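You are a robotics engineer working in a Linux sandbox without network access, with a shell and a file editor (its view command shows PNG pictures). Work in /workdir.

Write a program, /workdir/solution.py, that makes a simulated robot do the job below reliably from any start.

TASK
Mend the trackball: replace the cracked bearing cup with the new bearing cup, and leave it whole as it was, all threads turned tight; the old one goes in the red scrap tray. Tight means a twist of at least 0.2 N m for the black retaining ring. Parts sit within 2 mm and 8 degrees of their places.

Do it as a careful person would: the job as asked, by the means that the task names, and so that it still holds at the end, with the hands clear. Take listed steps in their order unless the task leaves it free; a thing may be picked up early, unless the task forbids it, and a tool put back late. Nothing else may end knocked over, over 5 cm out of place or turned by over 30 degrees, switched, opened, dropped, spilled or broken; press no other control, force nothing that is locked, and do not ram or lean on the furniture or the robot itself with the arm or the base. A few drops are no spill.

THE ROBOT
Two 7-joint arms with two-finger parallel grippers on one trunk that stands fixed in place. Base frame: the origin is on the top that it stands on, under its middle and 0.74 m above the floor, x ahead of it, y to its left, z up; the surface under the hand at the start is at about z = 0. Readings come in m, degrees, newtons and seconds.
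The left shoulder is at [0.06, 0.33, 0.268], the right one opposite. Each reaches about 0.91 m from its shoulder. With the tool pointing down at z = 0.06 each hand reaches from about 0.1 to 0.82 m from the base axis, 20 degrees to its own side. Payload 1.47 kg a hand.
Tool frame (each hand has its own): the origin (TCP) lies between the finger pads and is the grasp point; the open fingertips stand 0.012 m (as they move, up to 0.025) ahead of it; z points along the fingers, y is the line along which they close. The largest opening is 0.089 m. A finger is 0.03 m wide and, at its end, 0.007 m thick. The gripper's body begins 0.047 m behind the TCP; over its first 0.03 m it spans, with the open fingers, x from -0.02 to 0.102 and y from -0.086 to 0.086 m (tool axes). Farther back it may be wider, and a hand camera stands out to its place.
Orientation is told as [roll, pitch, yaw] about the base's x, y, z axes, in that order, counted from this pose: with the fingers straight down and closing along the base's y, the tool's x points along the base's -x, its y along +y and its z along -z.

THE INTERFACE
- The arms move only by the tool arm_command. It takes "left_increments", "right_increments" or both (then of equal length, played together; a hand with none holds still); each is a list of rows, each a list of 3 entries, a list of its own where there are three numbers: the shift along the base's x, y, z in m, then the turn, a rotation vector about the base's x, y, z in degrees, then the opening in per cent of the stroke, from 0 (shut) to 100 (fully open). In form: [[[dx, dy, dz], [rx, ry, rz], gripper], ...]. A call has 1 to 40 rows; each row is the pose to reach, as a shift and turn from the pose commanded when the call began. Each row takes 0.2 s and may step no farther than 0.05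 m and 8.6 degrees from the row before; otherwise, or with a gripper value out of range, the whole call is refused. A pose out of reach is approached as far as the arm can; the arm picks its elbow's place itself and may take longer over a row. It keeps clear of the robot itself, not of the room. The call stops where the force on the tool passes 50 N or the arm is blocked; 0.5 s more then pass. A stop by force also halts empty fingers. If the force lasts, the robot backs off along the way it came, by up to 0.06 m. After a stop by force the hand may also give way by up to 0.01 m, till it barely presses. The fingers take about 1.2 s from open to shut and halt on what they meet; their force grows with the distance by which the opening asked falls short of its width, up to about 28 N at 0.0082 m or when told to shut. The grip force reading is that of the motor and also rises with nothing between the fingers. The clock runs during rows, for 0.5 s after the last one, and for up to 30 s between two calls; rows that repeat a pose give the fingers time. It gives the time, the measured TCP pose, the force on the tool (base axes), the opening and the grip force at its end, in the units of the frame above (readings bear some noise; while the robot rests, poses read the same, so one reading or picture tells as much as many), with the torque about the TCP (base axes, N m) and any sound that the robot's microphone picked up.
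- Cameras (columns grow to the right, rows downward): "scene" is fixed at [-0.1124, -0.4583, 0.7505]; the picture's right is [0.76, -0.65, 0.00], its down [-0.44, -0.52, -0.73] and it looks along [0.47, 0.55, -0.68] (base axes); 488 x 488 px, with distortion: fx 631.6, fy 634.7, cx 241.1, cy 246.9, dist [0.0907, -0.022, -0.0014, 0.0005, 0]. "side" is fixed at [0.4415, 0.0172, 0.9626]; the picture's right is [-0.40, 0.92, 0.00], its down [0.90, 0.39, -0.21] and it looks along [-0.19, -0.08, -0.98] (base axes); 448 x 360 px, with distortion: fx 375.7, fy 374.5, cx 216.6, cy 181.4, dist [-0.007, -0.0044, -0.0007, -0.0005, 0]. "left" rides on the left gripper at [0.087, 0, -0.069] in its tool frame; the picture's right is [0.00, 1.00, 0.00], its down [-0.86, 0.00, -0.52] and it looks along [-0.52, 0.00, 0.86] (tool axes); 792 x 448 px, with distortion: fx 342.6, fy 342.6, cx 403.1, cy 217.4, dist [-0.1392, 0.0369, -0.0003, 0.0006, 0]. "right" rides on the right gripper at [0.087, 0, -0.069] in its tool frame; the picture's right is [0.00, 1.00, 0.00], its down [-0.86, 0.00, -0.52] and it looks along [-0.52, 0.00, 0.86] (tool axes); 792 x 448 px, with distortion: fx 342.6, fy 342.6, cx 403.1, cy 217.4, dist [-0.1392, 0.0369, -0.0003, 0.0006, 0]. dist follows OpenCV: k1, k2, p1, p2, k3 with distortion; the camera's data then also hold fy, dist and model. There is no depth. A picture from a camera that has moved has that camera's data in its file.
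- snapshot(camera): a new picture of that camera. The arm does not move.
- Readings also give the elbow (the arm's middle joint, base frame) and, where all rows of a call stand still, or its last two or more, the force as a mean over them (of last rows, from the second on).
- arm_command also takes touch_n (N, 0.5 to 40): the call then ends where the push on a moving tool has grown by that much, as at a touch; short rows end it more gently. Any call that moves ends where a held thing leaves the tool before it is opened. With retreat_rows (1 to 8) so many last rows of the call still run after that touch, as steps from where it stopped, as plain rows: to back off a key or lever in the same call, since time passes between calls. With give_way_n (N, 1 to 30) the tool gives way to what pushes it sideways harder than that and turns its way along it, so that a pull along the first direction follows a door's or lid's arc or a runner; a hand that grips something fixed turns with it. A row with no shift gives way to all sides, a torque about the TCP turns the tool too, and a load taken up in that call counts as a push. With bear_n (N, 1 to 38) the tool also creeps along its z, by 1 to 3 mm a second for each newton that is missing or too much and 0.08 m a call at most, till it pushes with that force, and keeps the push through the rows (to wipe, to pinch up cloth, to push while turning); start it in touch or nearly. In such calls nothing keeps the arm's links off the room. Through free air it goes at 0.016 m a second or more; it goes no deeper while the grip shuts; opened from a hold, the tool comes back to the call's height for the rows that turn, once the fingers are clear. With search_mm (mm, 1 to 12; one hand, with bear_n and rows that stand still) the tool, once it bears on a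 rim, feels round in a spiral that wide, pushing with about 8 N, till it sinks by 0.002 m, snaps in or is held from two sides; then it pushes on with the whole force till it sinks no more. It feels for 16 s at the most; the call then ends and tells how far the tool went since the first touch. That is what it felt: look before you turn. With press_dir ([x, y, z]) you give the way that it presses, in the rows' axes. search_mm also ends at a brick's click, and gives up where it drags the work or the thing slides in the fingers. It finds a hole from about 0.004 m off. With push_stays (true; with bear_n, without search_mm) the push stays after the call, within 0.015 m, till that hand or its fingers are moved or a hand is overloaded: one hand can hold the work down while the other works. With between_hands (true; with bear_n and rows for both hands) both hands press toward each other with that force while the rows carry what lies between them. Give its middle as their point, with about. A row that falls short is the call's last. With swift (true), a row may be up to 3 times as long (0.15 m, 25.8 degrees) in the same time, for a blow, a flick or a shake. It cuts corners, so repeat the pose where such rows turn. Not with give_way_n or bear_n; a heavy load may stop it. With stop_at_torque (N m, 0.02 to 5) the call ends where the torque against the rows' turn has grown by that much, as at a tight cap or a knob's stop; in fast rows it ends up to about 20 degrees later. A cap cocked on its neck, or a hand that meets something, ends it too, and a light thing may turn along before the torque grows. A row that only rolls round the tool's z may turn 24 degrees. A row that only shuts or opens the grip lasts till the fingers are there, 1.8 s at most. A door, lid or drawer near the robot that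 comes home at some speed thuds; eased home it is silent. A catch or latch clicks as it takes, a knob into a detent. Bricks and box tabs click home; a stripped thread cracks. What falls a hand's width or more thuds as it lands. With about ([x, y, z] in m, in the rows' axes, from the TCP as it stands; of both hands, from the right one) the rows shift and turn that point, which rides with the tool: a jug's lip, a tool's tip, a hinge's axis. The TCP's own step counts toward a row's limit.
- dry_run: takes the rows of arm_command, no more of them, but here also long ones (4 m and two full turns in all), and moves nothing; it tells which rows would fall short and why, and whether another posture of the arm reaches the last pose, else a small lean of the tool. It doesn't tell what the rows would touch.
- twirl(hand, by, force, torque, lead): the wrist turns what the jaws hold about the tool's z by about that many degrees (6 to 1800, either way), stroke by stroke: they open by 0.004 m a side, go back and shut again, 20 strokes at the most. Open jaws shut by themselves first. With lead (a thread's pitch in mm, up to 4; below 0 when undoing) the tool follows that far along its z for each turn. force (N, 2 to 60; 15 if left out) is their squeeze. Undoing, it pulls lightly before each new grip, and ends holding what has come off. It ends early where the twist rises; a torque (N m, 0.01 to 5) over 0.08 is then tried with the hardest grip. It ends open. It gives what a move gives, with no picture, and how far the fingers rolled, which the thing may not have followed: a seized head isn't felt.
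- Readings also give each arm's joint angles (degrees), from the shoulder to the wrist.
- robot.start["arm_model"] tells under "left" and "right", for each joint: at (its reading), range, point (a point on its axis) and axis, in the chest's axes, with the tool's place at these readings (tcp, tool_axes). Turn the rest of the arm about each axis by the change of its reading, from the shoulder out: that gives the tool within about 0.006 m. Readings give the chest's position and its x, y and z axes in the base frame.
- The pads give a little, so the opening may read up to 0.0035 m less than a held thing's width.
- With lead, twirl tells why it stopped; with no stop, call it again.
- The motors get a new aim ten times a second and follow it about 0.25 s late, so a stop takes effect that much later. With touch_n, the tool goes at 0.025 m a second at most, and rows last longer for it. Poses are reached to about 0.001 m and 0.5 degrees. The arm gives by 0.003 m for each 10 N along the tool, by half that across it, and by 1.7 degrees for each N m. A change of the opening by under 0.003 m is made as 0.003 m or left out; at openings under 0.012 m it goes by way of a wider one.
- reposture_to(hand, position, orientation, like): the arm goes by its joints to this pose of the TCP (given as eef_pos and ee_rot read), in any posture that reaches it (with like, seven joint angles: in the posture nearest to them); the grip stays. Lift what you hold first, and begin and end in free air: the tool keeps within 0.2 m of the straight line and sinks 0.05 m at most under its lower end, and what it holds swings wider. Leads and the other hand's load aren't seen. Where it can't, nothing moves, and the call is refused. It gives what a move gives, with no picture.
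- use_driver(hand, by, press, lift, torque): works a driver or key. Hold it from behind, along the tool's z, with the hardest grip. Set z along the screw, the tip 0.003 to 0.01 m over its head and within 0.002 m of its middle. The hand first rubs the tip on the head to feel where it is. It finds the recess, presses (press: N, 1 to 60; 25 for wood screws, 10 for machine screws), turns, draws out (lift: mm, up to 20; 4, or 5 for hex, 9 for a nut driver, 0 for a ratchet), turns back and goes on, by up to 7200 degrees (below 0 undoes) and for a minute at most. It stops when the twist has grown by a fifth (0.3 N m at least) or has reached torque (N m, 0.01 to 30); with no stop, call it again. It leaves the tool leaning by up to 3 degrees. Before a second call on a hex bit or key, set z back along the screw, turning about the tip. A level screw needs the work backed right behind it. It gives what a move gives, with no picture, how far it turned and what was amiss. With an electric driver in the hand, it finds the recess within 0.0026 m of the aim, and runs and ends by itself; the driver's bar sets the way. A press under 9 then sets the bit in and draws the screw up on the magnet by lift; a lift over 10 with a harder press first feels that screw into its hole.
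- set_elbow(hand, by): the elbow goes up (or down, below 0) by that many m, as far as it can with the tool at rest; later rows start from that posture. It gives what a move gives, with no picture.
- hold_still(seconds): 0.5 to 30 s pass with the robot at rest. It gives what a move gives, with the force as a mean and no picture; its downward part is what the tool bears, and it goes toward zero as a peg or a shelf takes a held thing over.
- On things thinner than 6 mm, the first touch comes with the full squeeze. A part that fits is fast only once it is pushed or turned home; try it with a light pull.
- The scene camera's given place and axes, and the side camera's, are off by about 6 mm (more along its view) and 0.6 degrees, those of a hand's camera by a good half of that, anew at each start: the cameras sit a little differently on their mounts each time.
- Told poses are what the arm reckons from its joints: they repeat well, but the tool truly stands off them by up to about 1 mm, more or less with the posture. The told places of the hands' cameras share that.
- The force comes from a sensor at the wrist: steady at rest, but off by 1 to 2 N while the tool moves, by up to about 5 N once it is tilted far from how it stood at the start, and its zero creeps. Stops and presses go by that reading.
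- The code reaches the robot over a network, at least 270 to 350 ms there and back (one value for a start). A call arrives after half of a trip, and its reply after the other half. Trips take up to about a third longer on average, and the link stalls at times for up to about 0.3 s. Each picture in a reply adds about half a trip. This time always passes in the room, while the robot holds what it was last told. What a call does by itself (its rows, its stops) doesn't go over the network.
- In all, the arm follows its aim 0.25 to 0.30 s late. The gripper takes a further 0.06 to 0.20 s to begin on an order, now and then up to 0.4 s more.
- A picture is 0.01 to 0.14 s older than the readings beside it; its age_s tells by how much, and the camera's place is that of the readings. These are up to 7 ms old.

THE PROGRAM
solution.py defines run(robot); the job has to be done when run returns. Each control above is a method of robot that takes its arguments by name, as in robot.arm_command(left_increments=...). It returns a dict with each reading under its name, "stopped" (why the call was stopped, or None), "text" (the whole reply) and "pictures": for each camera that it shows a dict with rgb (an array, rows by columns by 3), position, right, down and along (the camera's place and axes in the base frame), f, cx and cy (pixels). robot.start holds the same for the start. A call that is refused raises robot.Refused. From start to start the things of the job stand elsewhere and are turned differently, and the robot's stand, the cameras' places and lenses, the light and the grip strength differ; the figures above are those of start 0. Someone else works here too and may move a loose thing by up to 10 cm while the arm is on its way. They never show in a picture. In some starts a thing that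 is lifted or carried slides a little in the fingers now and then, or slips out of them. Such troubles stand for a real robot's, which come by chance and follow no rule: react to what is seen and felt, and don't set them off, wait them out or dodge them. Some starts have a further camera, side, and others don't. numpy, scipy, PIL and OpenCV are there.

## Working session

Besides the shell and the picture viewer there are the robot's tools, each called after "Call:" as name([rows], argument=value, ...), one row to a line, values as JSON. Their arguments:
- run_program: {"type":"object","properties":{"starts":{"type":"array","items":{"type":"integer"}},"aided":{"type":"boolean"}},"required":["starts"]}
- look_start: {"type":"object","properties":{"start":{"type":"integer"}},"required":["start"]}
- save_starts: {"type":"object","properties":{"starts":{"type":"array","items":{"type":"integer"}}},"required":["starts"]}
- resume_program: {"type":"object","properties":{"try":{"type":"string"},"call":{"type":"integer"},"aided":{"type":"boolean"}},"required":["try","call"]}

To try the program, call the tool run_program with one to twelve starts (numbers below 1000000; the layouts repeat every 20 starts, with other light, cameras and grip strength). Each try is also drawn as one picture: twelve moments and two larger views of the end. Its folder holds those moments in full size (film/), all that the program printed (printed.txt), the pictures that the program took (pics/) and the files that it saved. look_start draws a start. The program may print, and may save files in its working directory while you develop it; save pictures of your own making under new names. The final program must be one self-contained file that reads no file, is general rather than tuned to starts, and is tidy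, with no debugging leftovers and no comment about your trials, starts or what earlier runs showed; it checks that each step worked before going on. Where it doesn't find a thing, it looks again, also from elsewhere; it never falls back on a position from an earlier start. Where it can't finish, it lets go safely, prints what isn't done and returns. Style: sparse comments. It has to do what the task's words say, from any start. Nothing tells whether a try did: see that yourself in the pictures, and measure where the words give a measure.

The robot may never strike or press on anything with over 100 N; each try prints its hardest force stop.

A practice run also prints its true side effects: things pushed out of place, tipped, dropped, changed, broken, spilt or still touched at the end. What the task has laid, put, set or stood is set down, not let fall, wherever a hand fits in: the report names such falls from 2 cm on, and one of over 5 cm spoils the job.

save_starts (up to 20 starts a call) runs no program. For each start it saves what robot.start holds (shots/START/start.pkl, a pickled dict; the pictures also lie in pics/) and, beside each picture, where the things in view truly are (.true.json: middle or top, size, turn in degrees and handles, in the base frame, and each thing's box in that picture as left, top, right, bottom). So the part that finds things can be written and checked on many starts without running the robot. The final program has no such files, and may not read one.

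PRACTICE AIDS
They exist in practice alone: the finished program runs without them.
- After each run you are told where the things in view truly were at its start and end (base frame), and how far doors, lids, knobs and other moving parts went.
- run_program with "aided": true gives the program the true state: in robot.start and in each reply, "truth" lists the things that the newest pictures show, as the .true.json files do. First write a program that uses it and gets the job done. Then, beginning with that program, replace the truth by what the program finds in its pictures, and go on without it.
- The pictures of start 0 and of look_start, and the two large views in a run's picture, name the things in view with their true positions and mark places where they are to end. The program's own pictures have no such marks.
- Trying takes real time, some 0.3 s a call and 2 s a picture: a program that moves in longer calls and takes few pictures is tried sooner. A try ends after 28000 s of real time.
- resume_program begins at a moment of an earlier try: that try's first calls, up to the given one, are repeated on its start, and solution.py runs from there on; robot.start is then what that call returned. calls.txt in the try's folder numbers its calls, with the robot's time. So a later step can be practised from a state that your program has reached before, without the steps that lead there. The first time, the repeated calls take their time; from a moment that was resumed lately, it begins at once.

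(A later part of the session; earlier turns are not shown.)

View /workdir/runs/015_start30/film.png

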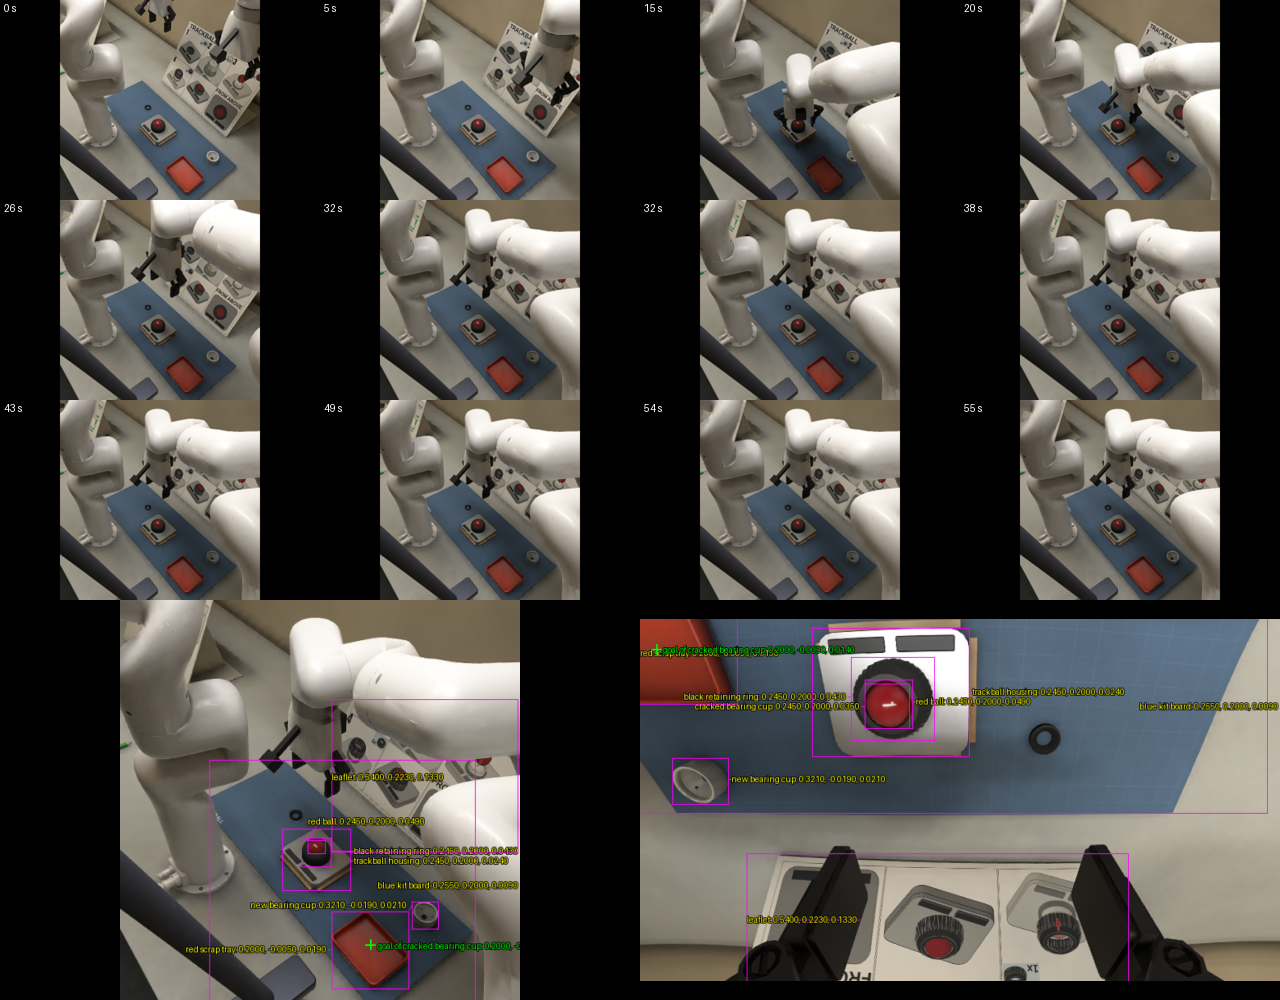

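```bash
cd /workdir; ls runs/013_start10 runs/011_start0; head -c 2500 runs/013_start10/printed.txt; tail -40 runs/013_start10/solution.py
```

```text
runs/011_start0:
calls.txt
film
film.png
pics
printed.txt
solution.py

runs/013_start10:
calls.txt
film
film.png
out.txt
pics
printed.txt
solution.py
    def spin(s,by):
        n=int(np.ceil(abs(by)/20))
        s.last=s.robot.arm_command(**{s.side+'_increments':[[[0,0,0],[0,0,by*k/n],s.w/STROKE*100] for k in range(1,n+1)]})
        s.R=Rot.from_euler('z',by,degrees=True)*s.R; s.show('spin')
    def look(s,tag):
        r = s.robot.snapshot(camera=s.side)
        t=r['truth']; t=t['things'] if isinstance(t,dict) else t
        T={x['name']:x for x in t}
        TR.update(T)
        p=r['pictures'][s.side]
        name=f'k{len(LOG):02d}_{tag}'
        cv2.imwrite(name+'.png',p['rgb'][:,:,::-1])
        LOG.append(dict(name=name,tag=tag,side=s.side,pos=s.get('eef_pos'),rot=s.get('ee_rot'),width=s.get('width'),cam={k:(np.asarray(v).tolist()) for k,v in p.items() if k!='rgb'},truth=T))
        json.dump(LOG,open('log.json','w'))
        print('LOOK',name,{n[:9]:(T[n]['centre'],T[n]['yaw'],T[n]['tilt']) for n in T if n in (RING,BALL,OLD,NEW)})
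        return T
RING,BALL,OLD,NEW,TRAY,HOUSE='black retaining ring','red ball','cracked bearing cup','new bearing cup','red scrap tray','trackball housing'
TR={}
def at(n): return np.array(TR[n]['centre'])

def run(robot):
    L,R=Hand(robot,'left'),Hand(robot,'right')
    for h in (L,R):
        h.go([min(h.p[0],0.40),h.p[1],0.38],0)
    R.unwind()
    R.go([0.30,0.0,0.15],0)
    for park,yaw in (([0.42,0.50,0.40],0),([0.30,0.66,0.40],30),([0.06,0.75,0.40],60),([0.50,0.60,0.45],10)):
        L.last=R.last; L.go(park,yaw); R.last=L.last
        print('PARK',park,L.get('joint angles'),L.get('elbow'))
        for wy in (0,-40,-80):
            print(' yaw',wy)
            for x in (0.17,0.20,0.245,0.285):
                line=''
                for y in (0.15,0.2,0.235,0.27,0.30,0.335):
                    d=np.array([x,y,0.10])-R.p
                    rows=[[(d*k/8).tolist(),[0,0,wy*k/8],100] for k in range(1,9)]+[[(d+[0,0,-0.06]).tolist(),[0,0,wy],100]]
                    t=robot.dry_run(right_increments=rows)['text']
                    line+=' ok ' if 'every row is in reach' in t else (' arm' if 'other arm' in t else ' ---')
                print('  ',x,line)
    print(t)
```

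```bash
cd /workdir; for d in runs/014_start* runs/015_start*; do echo $d; grep -E "twirl|!!!" $d/out.txt | cut -c1-400 | sed -e 's/F\[[^]]*\]//' ; done
```

```text
runs/014_start0
  #33 twirl {'hand': 'right', 'by': -720, 'force': 30, 'torque': 1.0, 'lead': np.float64(-2.0)} t104.9 p[0.295, 0.0002, 0.0651] r[0.0, 0.3, 30.2]  w0.0584 g26.5 J[33, 5, 20, 141, -3, 33, -153] fingers rolled: -570.0 strokes: 4 stopped: it has come off its thread and is still held
  #139 twirl {'hand': 'right', 'by': 1080, 'force': 30, 'torque': 0.4, 'lead': np.float64(2.0)} t304.7 p[0.2947, 0.0005, 0.0573] r[0.5, 0.3, -137.8]  w0.0728 g0.1 J[31, 6, 23, 142, -5, 31, 17] fingers rolled: 548.0 strokes: 5 stopped: the twist at the wrist rose to the torque asked for
runs/014_start7
  #33 twirl {'hand': 'right', 'by': -720, 'force': 30, 'torque': 1.0, 'lead': np.float64(-2.0)} t101.6 p[0.245, 0.0, 0.0655] r[-0.2, 0.2, 30.0]  w0.0583 g27.1 J[53, 0, 6, 147, 0, 32, -149] fingers rolled: -570.0 strokes: 4 stopped: it has come off its thread and is still held
  #135 twirl {'hand': 'right', 'by': 1080, 'force': 30, 'torque': 0.4, 'lead': np.float64(2.0)} t299.5 p[0.2447, 0.0001, 0.0567] r[-0.1, 0.0, -137.7]  w0.0727 g0.0 J[40, 1, 19, 147, -1, 30, 19] fingers rolled: 539.0 strokes: 5 stopped: the twist at the wrist rose to the torque asked for
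runs/015_start21
  #29 twirl {'hand': 'right', 'by': -720, 'force': 30, 'torque': 1.0, 'lead': np.float64(-2.0)} t97.4 p[0.2447, 0.099, 0.0663] r[0.3, -0.3, 49.7]  w0.0584 g24.9 J[26, 18, 40, 128, -18, 38, -149] fingers rolled: -590.0 strokes: 4 stopped: it has come off its thread and is still held
  #132 twirl {'hand': 'right', 'by': 1080, 'force': 30, 'torque': 0.4, 'lead': np.float64(2.0)} t293.0 p[0.2436, 0.0991, 0.0563] r[0.2, 0.5, -136.6]  w0.0728 g0.1 J[43, 16, 23, 129, -12, 35, 32] fingers rolled: 528.0 strokes: 5 stopped: the twist at the wrist rose to the torque asked for
runs/015_start22
  #28 twirl {'hand': 'right', 'by': -720, 'force': 30, 'torque': 1.0, 'lead': np.float64(-2.0)} t99.5 p[0.2941, 0.0496, 0.0648] r[-0.4, 0.2, 29.7]  w0.0584 g25.5 J[41, 11, 17, 133, -6, 36, -146] fingers rolled: -570.0 strokes: 4 stopped: it has come off its thread and is still held
  #140 twirl {'hand': 'right', 'by': 1080, 'force': 30, 'torque': 0.4, 'lead': np.float64(2.0)} t306.1 p[0.2952, 0.0499, 0.0574] r[-0.9, -0.1, -137.3]  w0.0728 g0.0 J[39, 12, 18, 133, -5, 34, 19] fingers rolled: 539.0 strokes: 5 stopped: the twist at the wrist rose to the torque asked for
runs/015_start23
  #34 twirl {'hand': 'right', 'by': -720, 'force': 30, 'torque': 1.0, 'lead': np.float64(-2.0)} t109.2 p[0.2945, 0.0992, 0.0661] r[-0.4, 0.0, 80.0]  w0.0584 g26.9 J[6, 31, 57, 121, -38, 46, -171] fingers rolled: -620.0 strokes: 4 stopped: it has come off its thread and is still held
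  #140 twirl {'hand': 'right', 'by': 1080, 'force': 30, 'torque': 0.4, 'lead': np.float64(2.0)} t318.3 p[0.2948, 0.1, 0.0565] r[0.2, 0.6, -138.6]  w0.0728 g0.0 J[43, 19, 18, 124, -10, 37, 27] fingers rolled: 548.0 strokes: 5 stopped: the twist at the wrist rose to the torque asked for
runs/015_start24
  #32 twirl {'hand': 'right', 'by': -720, 'force': 30, 'torque': 1.0, 'lead': np.float64(-2.0)} t103.1 p[0.2457, 0.1495, 0.0655] r[-0.4, -0.2, 79.8]  w0.0584 g25.7 J[20, 33, 51, 116, -36, 47, -166] fingers rolled: -620.0 strokes: 4 stopped: it has come off its thread and is still held
  #144 twirl {'hand': 'right', 'by': 1080, 'force': 30, 'torque': 0.4, 'lead': np.float64(2.0)} t310.2 p[0.2454, 0.1502, 0.0574] r[-0.2, 0.4, -138.4]  w0.0728 g0.1 J[64, 22, 4, 118, -2, 38, 29] fingers rolled: 542.0 strokes: 5 stopped: the twist at the wrist rose to the torque asked for
runs/015_start25
  #33 twirl {'hand': 'right', 'by': -720, 'force': 30, 'torque': 1.0, 'lead': np.float64(-2.0)} t103.0 p[0.2454, 0.1001, 0.0665] r[0.1, 0.2, 50.0]  w0.0584 g27.6 J[33, 17, 33, 127, -15, 38, -152] fingers rolled: -590.0 strokes: 4 stopped: it has come off its thread and is still held
  #136 twirl {'hand': 'right', 'by': 1080, 'force': 30, 'torque': 0.4, 'lead': np.float64(2.0)} t303.1 p[0.2456, 0.1003, 0.0576] r[0.2, 0.4, -136.5]  w0.0728 g0.0 J[45, 16, 21, 128, -10, 36, 31] fingers rolled: 539.0 strokes: 5 stopped: the twist at the wrist rose to the torque asked for
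runs/015_start26
  #32 twirl {'hand': 'right', 'by': -720, 'force': 30, 'torque': 1.0, 'lead': np.float64(-2.0)} t126.3 p[0.2954, 0.05, 0.0655] r[-0.5, 0.4, 29.8]  w0.0585 g27.2 J[32, 12, 25, 132, -9, 37, -144] fingers rolled: -570.0 strokes: 4 stopped: it has come off its thread and is still held
  #154 twirl {'hand': 'right', 'by': 1080, 'force': 30, 'torque': 0.4, 'lead': np.float64(2.0)} t354.2 p[0.2957, 0.0497, 0.058] r[-0.2, 0.1, -138.4]  w0.0727 g0.0 J[37, 13, 20, 133, -7, 34, 22] fingers rolled: 548.0 strokes: 5 stopped: the twist at the wrist rose to the torque asked for
runs/015_start28
  #31 twirl {'hand': 'right', 'by': -720, 'force': 30, 'torque': 1.0, 'lead': np.float64(-2.0)} t103.9 p[0.2454, 0.1002, 0.0654] r[-0.4, -0.2, 40.1]  w0.0583 g27.0 J[46, 15, 20, 128, -9, 37, -146] fingers rolled: -580.0 strokes: 4 stopped: it has come off its thread and is still held
  #136 twirl {'hand': 'right', 'by': 1080, 'force': 30, 'torque': 0.4, 'lead': np.float64(2.0)} t339.9 p[0.2457, 0.1006, 0.0581] r[0.5, -0.1, 102.7]  w0.0728 g0.0 J[118, 25, -52, 126, 31, 41, 121] fingers rolled: 536.0 strokes: 10 stopped: the twist at the wrist rose to the torque asked for
runs/015_start29
  #30 twirl {'hand': 'right', 'by': -720, 'force': 30, 'torque': 1.0, 'lead': np.float64(-2.0)} t102.3 p[0.2948, 0.0497, 0.0663] r[-0.6, -0.1, 30.1]  w0.0583 g27.3 J[41, 11, 17, 133, -6, 36, -146] fingers rolled: -570.0 strokes: 4 stopped: it has come off its thread and is still held
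  #136 twirl {'hand': 'right', 'by': 1080, 'force': 30, 'torque': 0.4, 'lead': np.float64(2.0)} t305.0 p[0.2953, 0.0496, 0.0574] r[0.3, 0.5, -137.9]  w0.0727 g0.1 J[41, 12, 16, 133, -7, 34, 21] fingers rolled: 541.0 strokes: 5 stopped: the twist at the wrist rose to the torque asked for
runs/015_start30
!!! Setback a place is out of reach
!!! Setback a place is out of reach
!!! Setback a place is out of reach
!!! Setback a place is out of reach
!!! Setback a place is out of reach
!!! Unfinished a place is out of reach
!!! Setback a place is out of reach
runs/015_start31
  #32 twirl {'hand': 'right', 'by': -720, 'force': 30, 'torque': 1.0, 'lead': np.float64(-2.0)} t101.8 p[0.2441, 0.1495, 0.0666] r[-0.8, -0.4, 80.3]  w0.0585 g22.0 J[22, 31, 50, 116, -35, 46, -166] fingers rolled: -620.0 strokes: 4 stopped: it has come off its thread and is still held
  #149 twirl {'hand': 'right', 'by': 1080, 'force': 30, 'torque': 0.4, 'lead': np.float64(2.0)} t315.8 p[0.2448, 0.1502, 0.0556] r[0.7, -0.4, -137.9]  w0.0728 g0.1 J[64, 23, 4, 117, -3, 40, 29] fingers rolled: 538.0 strokes: 5 stopped: the twist at the wrist rose to the torque asked for
runs/015_start32
  #28 twirl {'hand': 'right', 'by': -720, 'force': 30, 'torque': 1.0, 'lead': np.float64(-2.0)} t98.9 p[0.2449, 0.0989, 0.0661] r[0.1, -0.1, 80.2]  w0.0583 g27.4 J[12, 24, 55, 127, -30, 42, -171] fingers rolled: -620.0 strokes: 4 stopped: it has come off its thread and is still held
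  #132 twirl {'hand': 'right', 'by': 1080, 'force': 30, 'torque': 0.4, 'lead': np.float64(2.0)} t300.8 p[0.2457, 0.0997, 0.0571] r[0.6, 0.3, -137.3]  w0.0727 g0.0 J[44, 16, 22, 128, -11, 36, 32] fingers rolled: 534.0 strokes: 5 stopped: the twist at the wrist rose to the torque asked for
runs/015_start33
  #31 twirl {'hand': 'right', 'by': -720, 'force': 30, 'torque': 1.0, 'lead': np.float64(-2.0)} t102.2 p[0.2949, 0.0497, 0.0652] r[-0.6, 0.1, 29.7]  w0.0585 g27.4 J[40, 11, 18, 132, -7, 36, -146] fingers rolled: -570.0 strokes: 4 stopped: it has come off its thread and is still held
  #134 twirl {'hand': 'right', 'by': 1080, 'force': 30, 'torque': 0.4, 'lead': np.float64(2.0)} t295.3 p[0.2953, 0.0498, 0.0584] r[0.2, 0.5, -138.1]  w0.0729 g0.0 J[43, 12, 15, 133, -6, 34, 21] fingers rolled: 550.0 strokes: 5 stopped: the twist at the wrist rose to the torque asked for
```

```bash
cd /workdir; cut -c1-230 runs/015_start28/out.txt | sed -n '45,215p' | sed -e 's/arm_c  //' -e 's/, /,/g'
```

```text
  #28 t54.2 p[0.2454,0.0995,0.0815] r[-0.1,-0.1,0.0] F[0.1,-0.2,0.0] w0.07 g0.0 J[94,14,-28,127,10,40,-120]
  #29 arm_c {'touch_n': 5} t56.3 p[0.2456,0.1,0.0562] r[-0.1,-0.1,0.0] F[0.2,-0.3,0.1] w0.07 g0.0 J[93,17,-26,128,12,36,-122]
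  #30 t58.3 p[0.2455,0.1003,0.0566] r[-0.1,-0.1,0.0] F[0.0,-0.1,0.5] w0.0583 g26.4 J[93,17,-26,128,12,36,-122]
  #31 twirl {'hand': 'right','by': -720,'force': 30,'torque': 1.0,'lead': np.float64(-2.0)} t103.9 p[0.2454,0.1002,0.0654] r[-0.4,-0.2,40.1] F[0.1,-0.3,-0.2] w0.0583 g27.0 J[46,15,20,128,-9,37,-146] fingers rolled:
> park
> set_down [0.2846,-0.0141,0.023]
  #32 t105.9 p[0.245,0.1003,0.0977] r[-0.4,-0.2,40.1] F[0.1,-0.2,-0.1] w0.0583 g27.6 J[45,11,21,127,-6,42,-148]
  #33 t108.3 p[0.2636,0.0481,0.0979] r[0.0,0.0,0.4] F[0.2,-0.1,-0.1] w0.0583 g26.9 J[43,4,18,135,-2,40,-117]
  #34 t110.1 p[0.2847,-0.0143,0.0782] r[0.0,0.0,-0.1] F[0.2,-0.2,0.0] w0.0583 g27.1 J[39,0,15,145,0,35,-125]
  #35 t111.7 p[0.2846,-0.014,0.0539] r[0.0,0.0,-0.1] F[0.2,-0.2,-0.1] w0.0583 g27.7 J[39,3,15,145,-2,30,-123]
  #36 arm_c {'touch_n': 3} t113.7 p[0.2839,-0.0146,0.0362] r[-0.1,0.0,-0.1] F[-0.2,-0.7,1.0] w0.0583 g26.9 J[39,6,14,146,-4,27,-122] stopped in row 1 (right hand): the force on the tool changed by as much as was asked;
= set_down -> 0.0002
  #37 t115.4 p[0.2848,-0.0137,0.0362] r[0.0,0.0,-0.1] F[0.1,-0.2,0.1] w0.0704 g0.0 J[39,7,14,146,-4,27,-122]
  #38 t117.1 p[0.2843,-0.0139,0.1] r[0.0,0.0,-0.1] F[0.1,-0.2,0.2] w0.0704 g0.1 J[38,-3,15,144,1,39,-126]
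  #39 t118.5 p[0.3205,-0.0146,0.0997] r[0.0,0.0,-0.1] F[0.0,-0.2,0.1] w0.0704 g0.0 J[36,0,13,139,0,39,-129]
  #40 SNAP ring=([0.283,-0.015,0.023],90.0,0)
= locate retaining ring -> Pose([0.2834,-0.0146,0.023] tilt [-0.0,-0.0] q 0.91)
= park -> Pose([0.2834,-0.0146,0.023] tilt [-0.0,-0.0] q 0.91)
> take_ball_out
> find ball
  #41 t121.6 p[0.2797,0.1002,0.0998] r[-0.1,0.0,0.0] F[0.2,-0.2,0.0] w0.0704 g0.0 J[44,13,19,123,-6,43,-112]
  #42 SNAP
= locate ball -> Pose([0.2461,0.1,0.049] tilt [0.0,0.0] q 0.63)
= find ball -> Pose([0.2461,0.1,0.049] tilt [0.0,0.0] q 0.63)
= bead_angle -> -55.9
> grasp ball Pose([0.2461,0.1,0.049] tilt [0.0,0.0] q 0.63)
  #43 t123.7 p[0.2461,0.1002,0.0959] r[0.0,0.0,0.0] F[0.2,0.0,0.1] w0.0431 g0.1 J[46,11,20,127,-6,42,-108]
  #44 arm_c {'touch_n': 5} t125.9 p[0.2466,0.1003,0.0706] r[0.0,0.0,-0.1] F[0.2,-0.2,0.1] w0.0431 g0.0 J[46,14,20,128,-8,38,-107]
  #45 t127.2 p[0.2458,0.0993,0.0705] r[0.0,0.0,-0.1] F[0.1,-0.4,0.0] w0.0431 g0.0 J[46,14,20,128,-8,38,-107]
  #46 t128.5 p[0.2464,0.1002,0.0706] r[0.0,0.0,-0.1] F[0.1,-0.2,0.1] w0.0431 g0.1 J[46,14,20,128,-8,38,-107]
  #47 t130.4 p[0.246,0.1005,0.0705] r[0.0,0.0,0.0] F[0.1,0.0,0.1] w0.0341 g27.8 J[46,14,20,128,-8,38,-107]
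> park
> set_down [0.286,0.2251,0.029]
  #48 t132.0 p[0.246,0.1004,0.0903] r[0.0,0.0,0.0] F[0.3,-0.3,-0.2] w0.0341 g27.6 J[45,12,21,127,-6,41,-108]
  #49 t134.1 p[0.2865,0.2256,0.0907] r[0.0,0.0,0.0] F[0.1,-0.3,-0.1] w0.0341 g27.9 J[53,34,17,93,-12,53,-104]
  #50 t135.7 p[0.2857,0.2245,0.0682] r[0.0,0.0,0.0] F[0.0,-0.2,0.0] w0.0341 g28.2 J[53,36,17,94,-13,50,-104]
  #51 t137.0 p[0.2858,0.2246,0.0685] r[0.0,0.0,0.0] F[-0.1,-0.2,-0.1] w0.0341 g27.5 J[53,36,17,94,-13,50,-104]
  #52 t138.4 p[0.2866,0.2254,0.0693] r[0.0,0.0,0.0] F[0.1,-0.1,-0.1] w0.0341 g27.8 J[53,36,17,94,-13,50,-104]
  #53 t139.7 p[0.2857,0.226,0.0681] r[0.0,0.0,0.0] F[0.1,-0.2,-0.1] w0.0341 g27.6 J[53,36,17,94,-13,50,-103]
  #54 arm_c {'touch_n': 3} t141.8 p[0.2862,0.2253,0.0499] r[-0.1,0.0,0.0] F[0.2,-0.8,1.0] w0.0341 g28.2 J[53,38,16,95,-13,48,-103] stopped in row 1 (right hand): the force on the tool changed by as much as was asked; t
= set_down -> -0.0006
  #55 t143.3 p[0.286,0.2255,0.0498] r[-0.1,0.0,0.0] F[0.2,-0.1,0.4] w0.0436 g0.1 J[53,38,16,95,-13,48,-103]
  #56 t145.1 p[0.2853,0.2254,0.1007] r[0.0,0.0,0.0] F[0.0,0.1,0.1] w0.0436 g0.1 J[52,33,18,93,-12,54,-104]
  #57 t146.6 p[0.3214,0.2249,0.0996] r[-0.1,0.0,-0.1] F[0.0,-0.1,0.1] w0.0436 g0.1 J[50,36,17,89,-12,56,-107]
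  #58 SNAP ball=([0.285,0.225,0.029],-90.0,1)
= locate ball -> Pose([0.2856,0.2249,0.029] tilt [0.0,0.0] q 1.00)
= park -> Pose([0.2856,0.2249,0.029] tilt [0.0,0.0] q 1.00)
> scrap_old_cup
  #59 t150.0 p[0.2396,0.06,0.2895] r[0.0,-0.1,0.0] F[0.1,0.1,0.3] w0.0436 g0.0 J[41,-10,21,117,3,72,-117]
  #60 SNAP
= tray -> [[0.1942,-0.0494,0.014],[0.0864,0.1131],27.76]
> find cracked cup
  #61 t152.8 p[0.2806,0.0992,0.1008] r[-0.1,0.0,0.0] F[-0.2,-0.3,-0.2] w0.0436 g0.1 J[41,13,21,123,-7,44,-111]
  #62 SNAP
= locate cracked cup -> Pose([0.2454,0.1003,0.0345] tilt [-0.0,-0.0] q 0.73)
= find cracked cup -> Pose([0.2454,0.1003,0.0345] tilt [-0.0,-0.0] q 0.73)
= bead_angle -> 28.93
= bead_angle -> 28.93
> grasp cracked cup Pose([0.2454,0.1003,0.0345] tilt [-0.0,-0.0] q 0.73)
  #63 t155.2 p[0.2452,0.1011,0.0866] r[0.2,0.4,0.0] F[0.1,0.0,0.3] w0.0504 g0.2 J[43,13,23,127,-7,40,-108]
  #64 t156.6 p[0.2459,0.1,0.087] r[0.2,0.4,0.0] F[0.2,-0.3,0.2] w0.0504 g0.0 J[43,12,23,127,-7,40,-108]
  #65 t157.9 p[0.2452,0.1006,0.0868] r[0.2,0.4,0.0] F[0.1,0.0,0.3] w0.0504 g0.1 J[43,12,23,127,-7,40,-108]
  #66 arm_c {'touch_n': 5} t160.1 p[0.2454,0.1004,0.062] r[0.2,0.4,0.0] F[0.1,-0.2,0.2] w0.0504 g0.1 J[47,15,19,128,-7,36,-107]
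  #67 t162.0 p[0.2456,0.1005,0.0624] r[0.2,0.4,0.0] F[0.0,0.0,0.4] w0.042 g27.5 J[47,15,19,128,-7,36,-107]
> set_down [0.1942,-0.0494,0.0245]
  #68 t163.6 p[0.2459,0.1006,0.0902] r[0.3,0.3,0.0] F[0.2,0.0,0.2] w0.042 g26.8 J[46,12,20,127,-5,40,-109]
  #69 t165.9 p[0.1939,-0.0494,0.0899] r[0.0,0.0,0.0] F[-0.2,-0.2,-0.1] w0.042 g27.4 J[46,-17,19,159,9,37,-122]
  #70 t167.2 p[0.1935,-0.0498,0.0701] r[0.0,0.0,0.0] F[-0.2,-0.2,0.0] w0.0416 g26.2 J[45,-13,20,160,8,32,-121]
  #71 t168.6 p[0.1945,-0.0487,0.0701] r[0.0,0.0,0.0] F[-0.1,-0.1,0.2] w0.0411 g26.5 J[45,-13,20,160,8,32,-121]
  #72 t169.8 p[0.1938,-0.0495,0.07] r[0.0,0.0,0.0] F[-0.2,-0.2,0.1] w0.0411 g26.0 J[45,-13,20,160,8,32,-121]
  #73 t171.2 p[0.1953,-0.0495,0.0699] r[0.0,0.0,0.0] F[0.0,-0.1,-0.1] w0.0411 g25.8 J[45,-13,20,160,8,32,-121]
  #74 arm_c {'touch_n': 3} t173.2 p[0.195,-0.0494,0.0524] r[0.0,-0.1,0.0] F[0.0,0.1,1.0] w0.0411 g26.2 J[45,-9,20,161,7,28,-120] stopped in row 1 (right hand): the force on the tool changed by as much as was asked; the
= set_down -> 0.0004
  #75 t175.0 p[0.1949,-0.0494,0.0523] r[0.0,-0.1,0.0] F[-0.1,-0.1,0.4] w0.0504 g0.0 J[45,-9,20,161,7,28,-120]
  #76 t176.7 p[0.1947,-0.0494,0.1] r[0.1,-0.1,0.0] F[-0.1,-0.2,0.1] w0.0504 g0.0 J[46,-19,19,158,9,39,-122]
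  #77 t178.0 p[0.2294,-0.0494,0.0996] r[0.0,0.0,0.0] F[-0.1,-0.1,0.2] w0.0504 g0.1 J[43,-15,16,155,6,39,-126]
  #78 SNAP ring=([0.283,-0.014,0.023],90.0,0) old=([0.195,-0.05,0.025],-81.0,0)
= locate cracked cup -> Pose([0.1947,-0.0497,0.0245] tilt [-0.0,0.0] q 0.75)
  #79 t181.7 p[0.2395,0.0599,0.2903] r[0.0,-0.1,0.0] F[-0.1,0.0,0.2] w0.0504 g0.1 J[44,-10,19,117,3,72,-117]
  #80 SNAP
= tray -> [[0.1942,-0.0495,0.014],[0.0863,0.1126],27.76]
> fit_new_cup
  #81 t184.5 p[0.2806,0.1001,0.1004] r[0.0,0.0,0.0] F[0.0,-0.1,0.4] w0.0504 g0.0 J[43,13,19,123,-6,43,-112]
  #82 SNAP
> find new cup
  #83 t187.5 p[0.3434,-0.0869,0.0995] r[0.0,-0.1,0.0] F[0.1,0.2,0.4] w0.0504 g0.0 J[29,-5,11,147,1,38,-140]
  #84 SNAP
= locate new cup -> Pose([0.3083,-0.0862,0.0205] tilt [-0.0,0.0] q 0.85)
= find new cup -> Pose([0.3083,-0.0862,0.0205] tilt [-0.0,0.0] q 0.85)
= bead_angle -> -21.45
> grasp new cup Pose([0.3083,-0.0862,0.0205] tilt [-0.0,0.0] q 0.85)
  #85 t190.4 p[0.3084,-0.0857,0.0735] r[0.0,-0.1,0.0] F[0.1,0.1,0.1] w0.0504 g0.0 J[31,-6,13,153,2,33,-137]
  #86 t191.7 p[0.3086,-0.0858,0.0723] r[0.0,-0.1,0.0] F[0.1,0.1,0.3] w0.0504 g0.0 J[31,-6,13,153,2,32,-137]
  #87 t193.1 p[0.308,-0.0865,0.0733] r[0.0,-0.1,0.0] F[0.1,0.0,0.2] w0.0504 g0.0 J[31,-6,13,153,2,33,-137]
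  #88 t194.4 p[0.308,-0.0865,0.0733] r[0.0,-0.1,0.0] F[0.1,0.1,0.1] w0.0504 g0.1 J[31,-6,13,153,2,33,-137]
  #89 arm_c {'touch_n': 5} t196.6 p[0.3082,-0.086,0.0473] r[-0.1,0.1,0.0] F[0.1,0.0,0.2] w0.0504 g0.0 J[31,-1,13,153,0,27,-136]
  #90 t198.6 p[0.3083,-0.0859,0.0476] r[-0.1,0.1,0.0] F[-0.1,0.1,0.4] w0.0416 g26.3 J[31,-1,13,153,0,27,-136]
> press_home -69.62
> set_down [0.2451,0.1003,0.0345] -69.62
  #91 t200.3 p[0.3083,-0.0861,0.0906] r[-0.1,0.1,0.0] F[0.0,0.1,0.0] w0.0407 g25.9 J[31,-9,13,152,3,36,-138]
  #92 t203.2 p[0.2455,0.1002,0.0889] r[0.4,0.1,-69.5] F[0.0,-0.1,0.0] w0.0407 g25.8 J[43,12,23,128,-7,40,-38]
  #93 t204.5 p[0.2448,0.0997,0.0804] r[0.0,-0.2,-69.5] F[-0.1,0.0,0.0] w0.0407 g25.3 J[43,13,23,127,-8,40,-37]
  #94 t205.9 p[0.2455,0.1006,0.0803] r[0.0,-0.2,-69.5] F[0.1,0.1,0.2] w0.0407 g25.1 J[43,13,23,127,-8,40,-37]
  #95 t207.2 p[0.2455,0.1006,0.0804] r[0.0,-0.2,-69.5] F[0.0,0.1,0.1] w0.0407 g25.4 J[43,13,23,127,-8,40,-37]
  #96 t208.5 p[0.2439,0.1002,0.0793] r[0.0,-0.2,-69.5] F[0.0,0.0,0.0] w0.0407 g25.4 J[43,13,23,127,-8,39,-37]
  #97 arm_c {'touch_n': 3} t210.1 p[0.2445,0.1004,0.0722] r[0.0,-0.2,-69.5] F[0.2,-0.4,-0.1] w0.0407 g25.7 J[43,14,23,128,-9,38,-36] stopped in row 1 (right hand): the force on the tool changed by as much as was asked;
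= set_down -> 0.0102
  #98 arm_c {'bear_n': 6} t211.9 p[0.2447,0.1006,0.0613] r[0.0,-0.2,-69.5] F[-0.2,-0.9,3.2] w0.0407 g25.1 J[44,16,22,128,-10,37,-36]
= press_home -> -0.0007
  #99 t213.7 p[0.2444,0.1001,0.06] r[-0.7,0.0,-69.5] F[0.0,0.0,0.2] w0.0513 g0.1 J[43,16,22,128,-9,37,-36]
  #100 t215.2 p[0.2441,0.1003,0.1004] r[-0.6,0.0,-69.5] F[0.1,0.0,0.1] w0.0513 g0.1 J[42,11,24,126,-6,43,-39]
  #101 t218.2 p[0.2809,0.1005,0.1002] r[0.1,-0.1,0.0] F[0.1,0.1,0.4] w0.0513 g0.1 J[31,14,31,123,-11,44,-109]
  #102 SNAP new=([0.244,0.1,0.035],-86.0,0)
= locate new cup -> Pose([0.2447,0.0999,0.0345] tilt [-0.0,0.0] q 0.78)
> put_ball_back
> find ball
  #103 t221.4 p[0.3199,0.2246,0.0997] r[0.0,-0.1,-0.1] F[0.0,0.0,0.2] w0.0513 g0.1 J[43,38,27,89,-20,57,-103]
  #104 SNAP
= locate ball -> Pose([0.2858,0.2253,0.029] tilt [0.0,0.0] q 0.97)
= find ball -> Pose([0.2858,0.2253,0.029] tilt [0.0,0.0] q 0.97)
= bead_angle -> -43.7
> grasp ball Pose([0.2858,0.2253,0.029] tilt [0.0,0.0] q 0.97)
  #105 t223.9 p[0.2858,0.2252,0.0762] r[0.1,-0.1,-0.1] F[0.1,0.1,0.2] w0.0431 g0.0 J[45,37,28,94,-21,53,-99]
  #106 arm_c {'touch_n': 5} t226.2 p[0.2861,0.225,0.0495] r[0.1,-0.1,-0.1] F[0.1,-0.1,0.3] w0.0431 g0.1 J[45,40,27,94,-22,50,-98]
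  #107 t227.5 p[0.2849,0.2259,0.0509] r[0.1,-0.1,-0.1] F[-0.1,-0.1,0.3] w0.0431 g0.1 J[45,40,27,94,-22,50,-98]
  #108 t228.9 p[0.2857,0.2251,0.0506] r[0.1,-0.1,-0.1] F[0.0,0.1,0.3] w0.0431 g0.0 J[45,40,27,94,-22,50,-98]
  #109 t230.6 p[0.2865,0.2248,0.0508] r[0.1,-0.1,-0.1] F[0.2,0.8,0.7] w0.0341 g28.1 J[45,40,27,94,-22,50,-98]
> set_down [0.2451,0.1003,0.049]
  #110 t232.3 p[0.2865,0.2247,0.0903] r[0.1,-0.1,-0.1] F[0.0,0.2,-0.1] w0.0341 g28.0 J[45,36,27,93,-19,54,-100]
  #111 t234.4 p[0.2449,0.1003,0.0896] r[0.1,0.5,-0.1] F[0.2,0.1,-0.3] w0.0341 g27.9 J[33,13,33,127,-10,41,-105]
  #112 t235.8 p[0.245,0.1006,0.0896] r[0.1,-0.4,-0.1] F[0.1,0.0,-0.3] w0.0341 g28.0 J[34,13,33,127,-11,41,-104]
  #113 t237.2 p[0.2449,0.1001,0.0882] r[0.1,-0.4,-0.1] F[0.1,0.0,0.0] w0.0341 g28.0 J[34,13,33,127,-11,41,-104]
  #114 arm_c {'touch_n': 3} t239.2 p[0.2452,0.101,0.072] r[0.1,-0.4,0.0] F[0.2,-0.3,0.3] w0.0341 g28.1 J[34,16,32,128,-14,38,-102] stopped in row 1 (right hand): the force on the tool changed by as much as was asked; t
= set_down -> 0.0015
  #115 t240.9 p[0.2452,0.1009,0.0719] r[0.1,-0.4,-0.1] F[0.1,0.2,0.1] w0.0436 g0.0 J[34,16,32,128,-14,38,-102]
  #116 t242.6 p[0.2453,0.1002,0.0993] r[0.1,-0.4,-0.1] F[0.0,0.0,0.2] w0.0436 g0.1 J[33,12,34,127,-10,42,-105]
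  #117 t244.0 p[0.2804,0.1,0.1002] r[-0.4,0.1,0.2] F[0.0,0.1,0.1] w0.0436 g0.1 J[31,15,32,123,-11,44,-108]
  #118 SNAP ball=([0.244,0.1,0.049],-92.0,6)
= locate ball -> Pose([0.2459,0.1003,0.049] tilt [0.0,0.0] q 0.65)
> screw_ring_on
> find retaining ring
  #119 t246.8 p[0.3184,-0.0148,0.1002] r[0.3,0.1,0.2] F[0.1,0.0,0.2] w0.0436 g0.0 J[20,0,30,140,0,39,-130]
  #120 SNAP
= locate retaining ring -> Pose([0.2835,-0.0148,0.023] tilt [-0.0,-0.0] q 0.90)
= find retaining ring -> Pose([0.2835,-0.0148,0.023] tilt [-0.0,-0.0] q 0.90)
= bead_angle -> 26.91
> grasp retaining ring Pose([0.2835,-0.0148,0.023] tilt [-0.0,-0.0] q 0.90)
  #121 t249.6 p[0.2833,-0.0138,0.0611] r[-0.1,-0.2,-0.3] F[-0.1,0.2,0.3] w0.0704 g0.1 J[22,2,32,145,-3,31,-122]
  #122 t251.1 p[0.2837,-0.0153,0.0613] r[-0.1,-0.2,-0.3] F[0.1,0.2,0.1] w0.0704 g0.0 J[22,2,31,146,-3,31,-122]
  #123 t252.4 p[0.2831,-0.0149,0.06] r[-0.1,-0.2,-0.3] F[0.1,0.0,0.2] w0.0704 g0.0 J[22,2,32,146,-3,31,-122]
  #124 t253.8 p[0.283,-0.0146,0.0611] r[-0.1,-0.2,-0.3] F[0.2,0.1,0.1] w0.0704 g0.0 J[22,2,32,146,-3,31,-122]
  #125 arm_c {'touch_n': 5} t255.9 p[0.2833,-0.0146,0.0362] r[-0.1,-0.2,-0.3] F[0.2,0.2,0.3] w0.0704 g0.1 J[23,7,30,146,-9,27,-118]
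  #126 t257.8 p[0.2834,-0.0146,0.0365] r[-0.1,-0.2,-0.3] F[0.0,0.2,0.4] w0.0583 g26.6 J[23,7,30,146,-9,27,-118]
> press_home
> set_down [0.2451,0.1003,0.043] 0
  #127 t259.6 p[0.2836,-0.0145,0.0779] r[-0.1,-0.2,-0.3] F[0.1,0.0,0.1] w0.0583 g27.6 J[22,0,32,145,0,34,-124]
  #128 t261.4 p[0.2626,0.0483,0.0977] r[0.2,0.2,0.1] F[0.1,0.1,0.1] w0.0583 g26.9 J[26,4,35,135,-3,40,-115]
  #129 t263.0 p[0.2449,0.1002,0.0977] r[0.0,-0.2,-0.1] F[0.1,0.1,0.2] w0.0583 g27.3 J[31,12,36,127,-11,42,-104]
  #130 t264.5 p[0.2449,0.0997,0.0747] r[0.0,-0.2,-0.1] F[-0.1,0.2,0.1] w0.0583 g27.2 J[32,16,34,128,-14,39,-102]
  #131 t265.8 p[0.2455,0.1006,0.0737] r[0.0,-0.2,-0.1] F[-0.1,0.2,0.1] w0.0583 g27.4 J[32,16,34,127,-14,39,-102]
  #132 t267.1 p[0.2456,0.1005,0.0747] r[0.0,-0.2,-0.1] F[-0.1,0.1,0.1] w0.0583 g27.2 J[32,16,34,127,-14,39,-102]
  #133 t268.5 p[0.2449,0.0997,0.0736] r[0.0,-0.2,-0.1] F[-0.1,-0.1,0.2] w0.0583 g27.4 J[32,16,34,128,-14,39,-102]
  #134 arm_c {'touch_n': 3} t270.3 p[0.2445,0.1002,0.0602] r[-0.1,-0.1,-0.1] F[0.2,-0.4,0.9] w0.0583 g27.2 J[33,18,33,128,-16,37,-100] stopped in row 1 (right hand): the force on the tool changed by as much as was aske
= set_down -> 0.0042
  #135 arm_c {'bear_n': 6} t272.3 p[0.2445,0.1003,0.0602] r[-0.1,-0.2,-0.1] F[-0.8,-2.3,5.3] w0.0583 g27.5 J[33,18,33,128,-16,37,-100]
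= press_home -> 0.0042
  #136 twirl {'hand': 'right','by': 1080,'force': 30,'torque': 0.4,'lead': np.float64(2.0)} t339.9 p[0.2457,0.1006,0.0581] r[0.5,-0.1,102.7] F[0.0,0.0,0.4] w0.0728 g0.0 J[118,25,-52,126,31,41,121] fingers rolled: 5
  #137 t341.3 p[0.2456,0.1006,0.0581] r[0.5,-0.1,102.7] F[0.0,-0.1,0.3] w0.0757 g0.1 J[118,25,-52,126,31,41,121]
  #138 t342.8 p[0.2457,0.1003,0.0998] r[0.5,-0.1,102.7] F[0.0,0.0,0.0] w0.0757 g0.0 J[123,19,-58,126,24,46,126]
  #139 t347.3 p[0.263,0.101,0.1001] r[0.2,-0.2,-128.4] F[0.1,0.1,0.0] w0.0757 g0.0 J[100,14,-36,125,12,44,4]
  #140 t351.9 p[0.2799,0.0998,0.0998] r[-0.1,0.2,-0.3] F[0.1,0.0,-0.1] w0.0757 g0.2 J[83,13,-21,123,7,43,-122]
```

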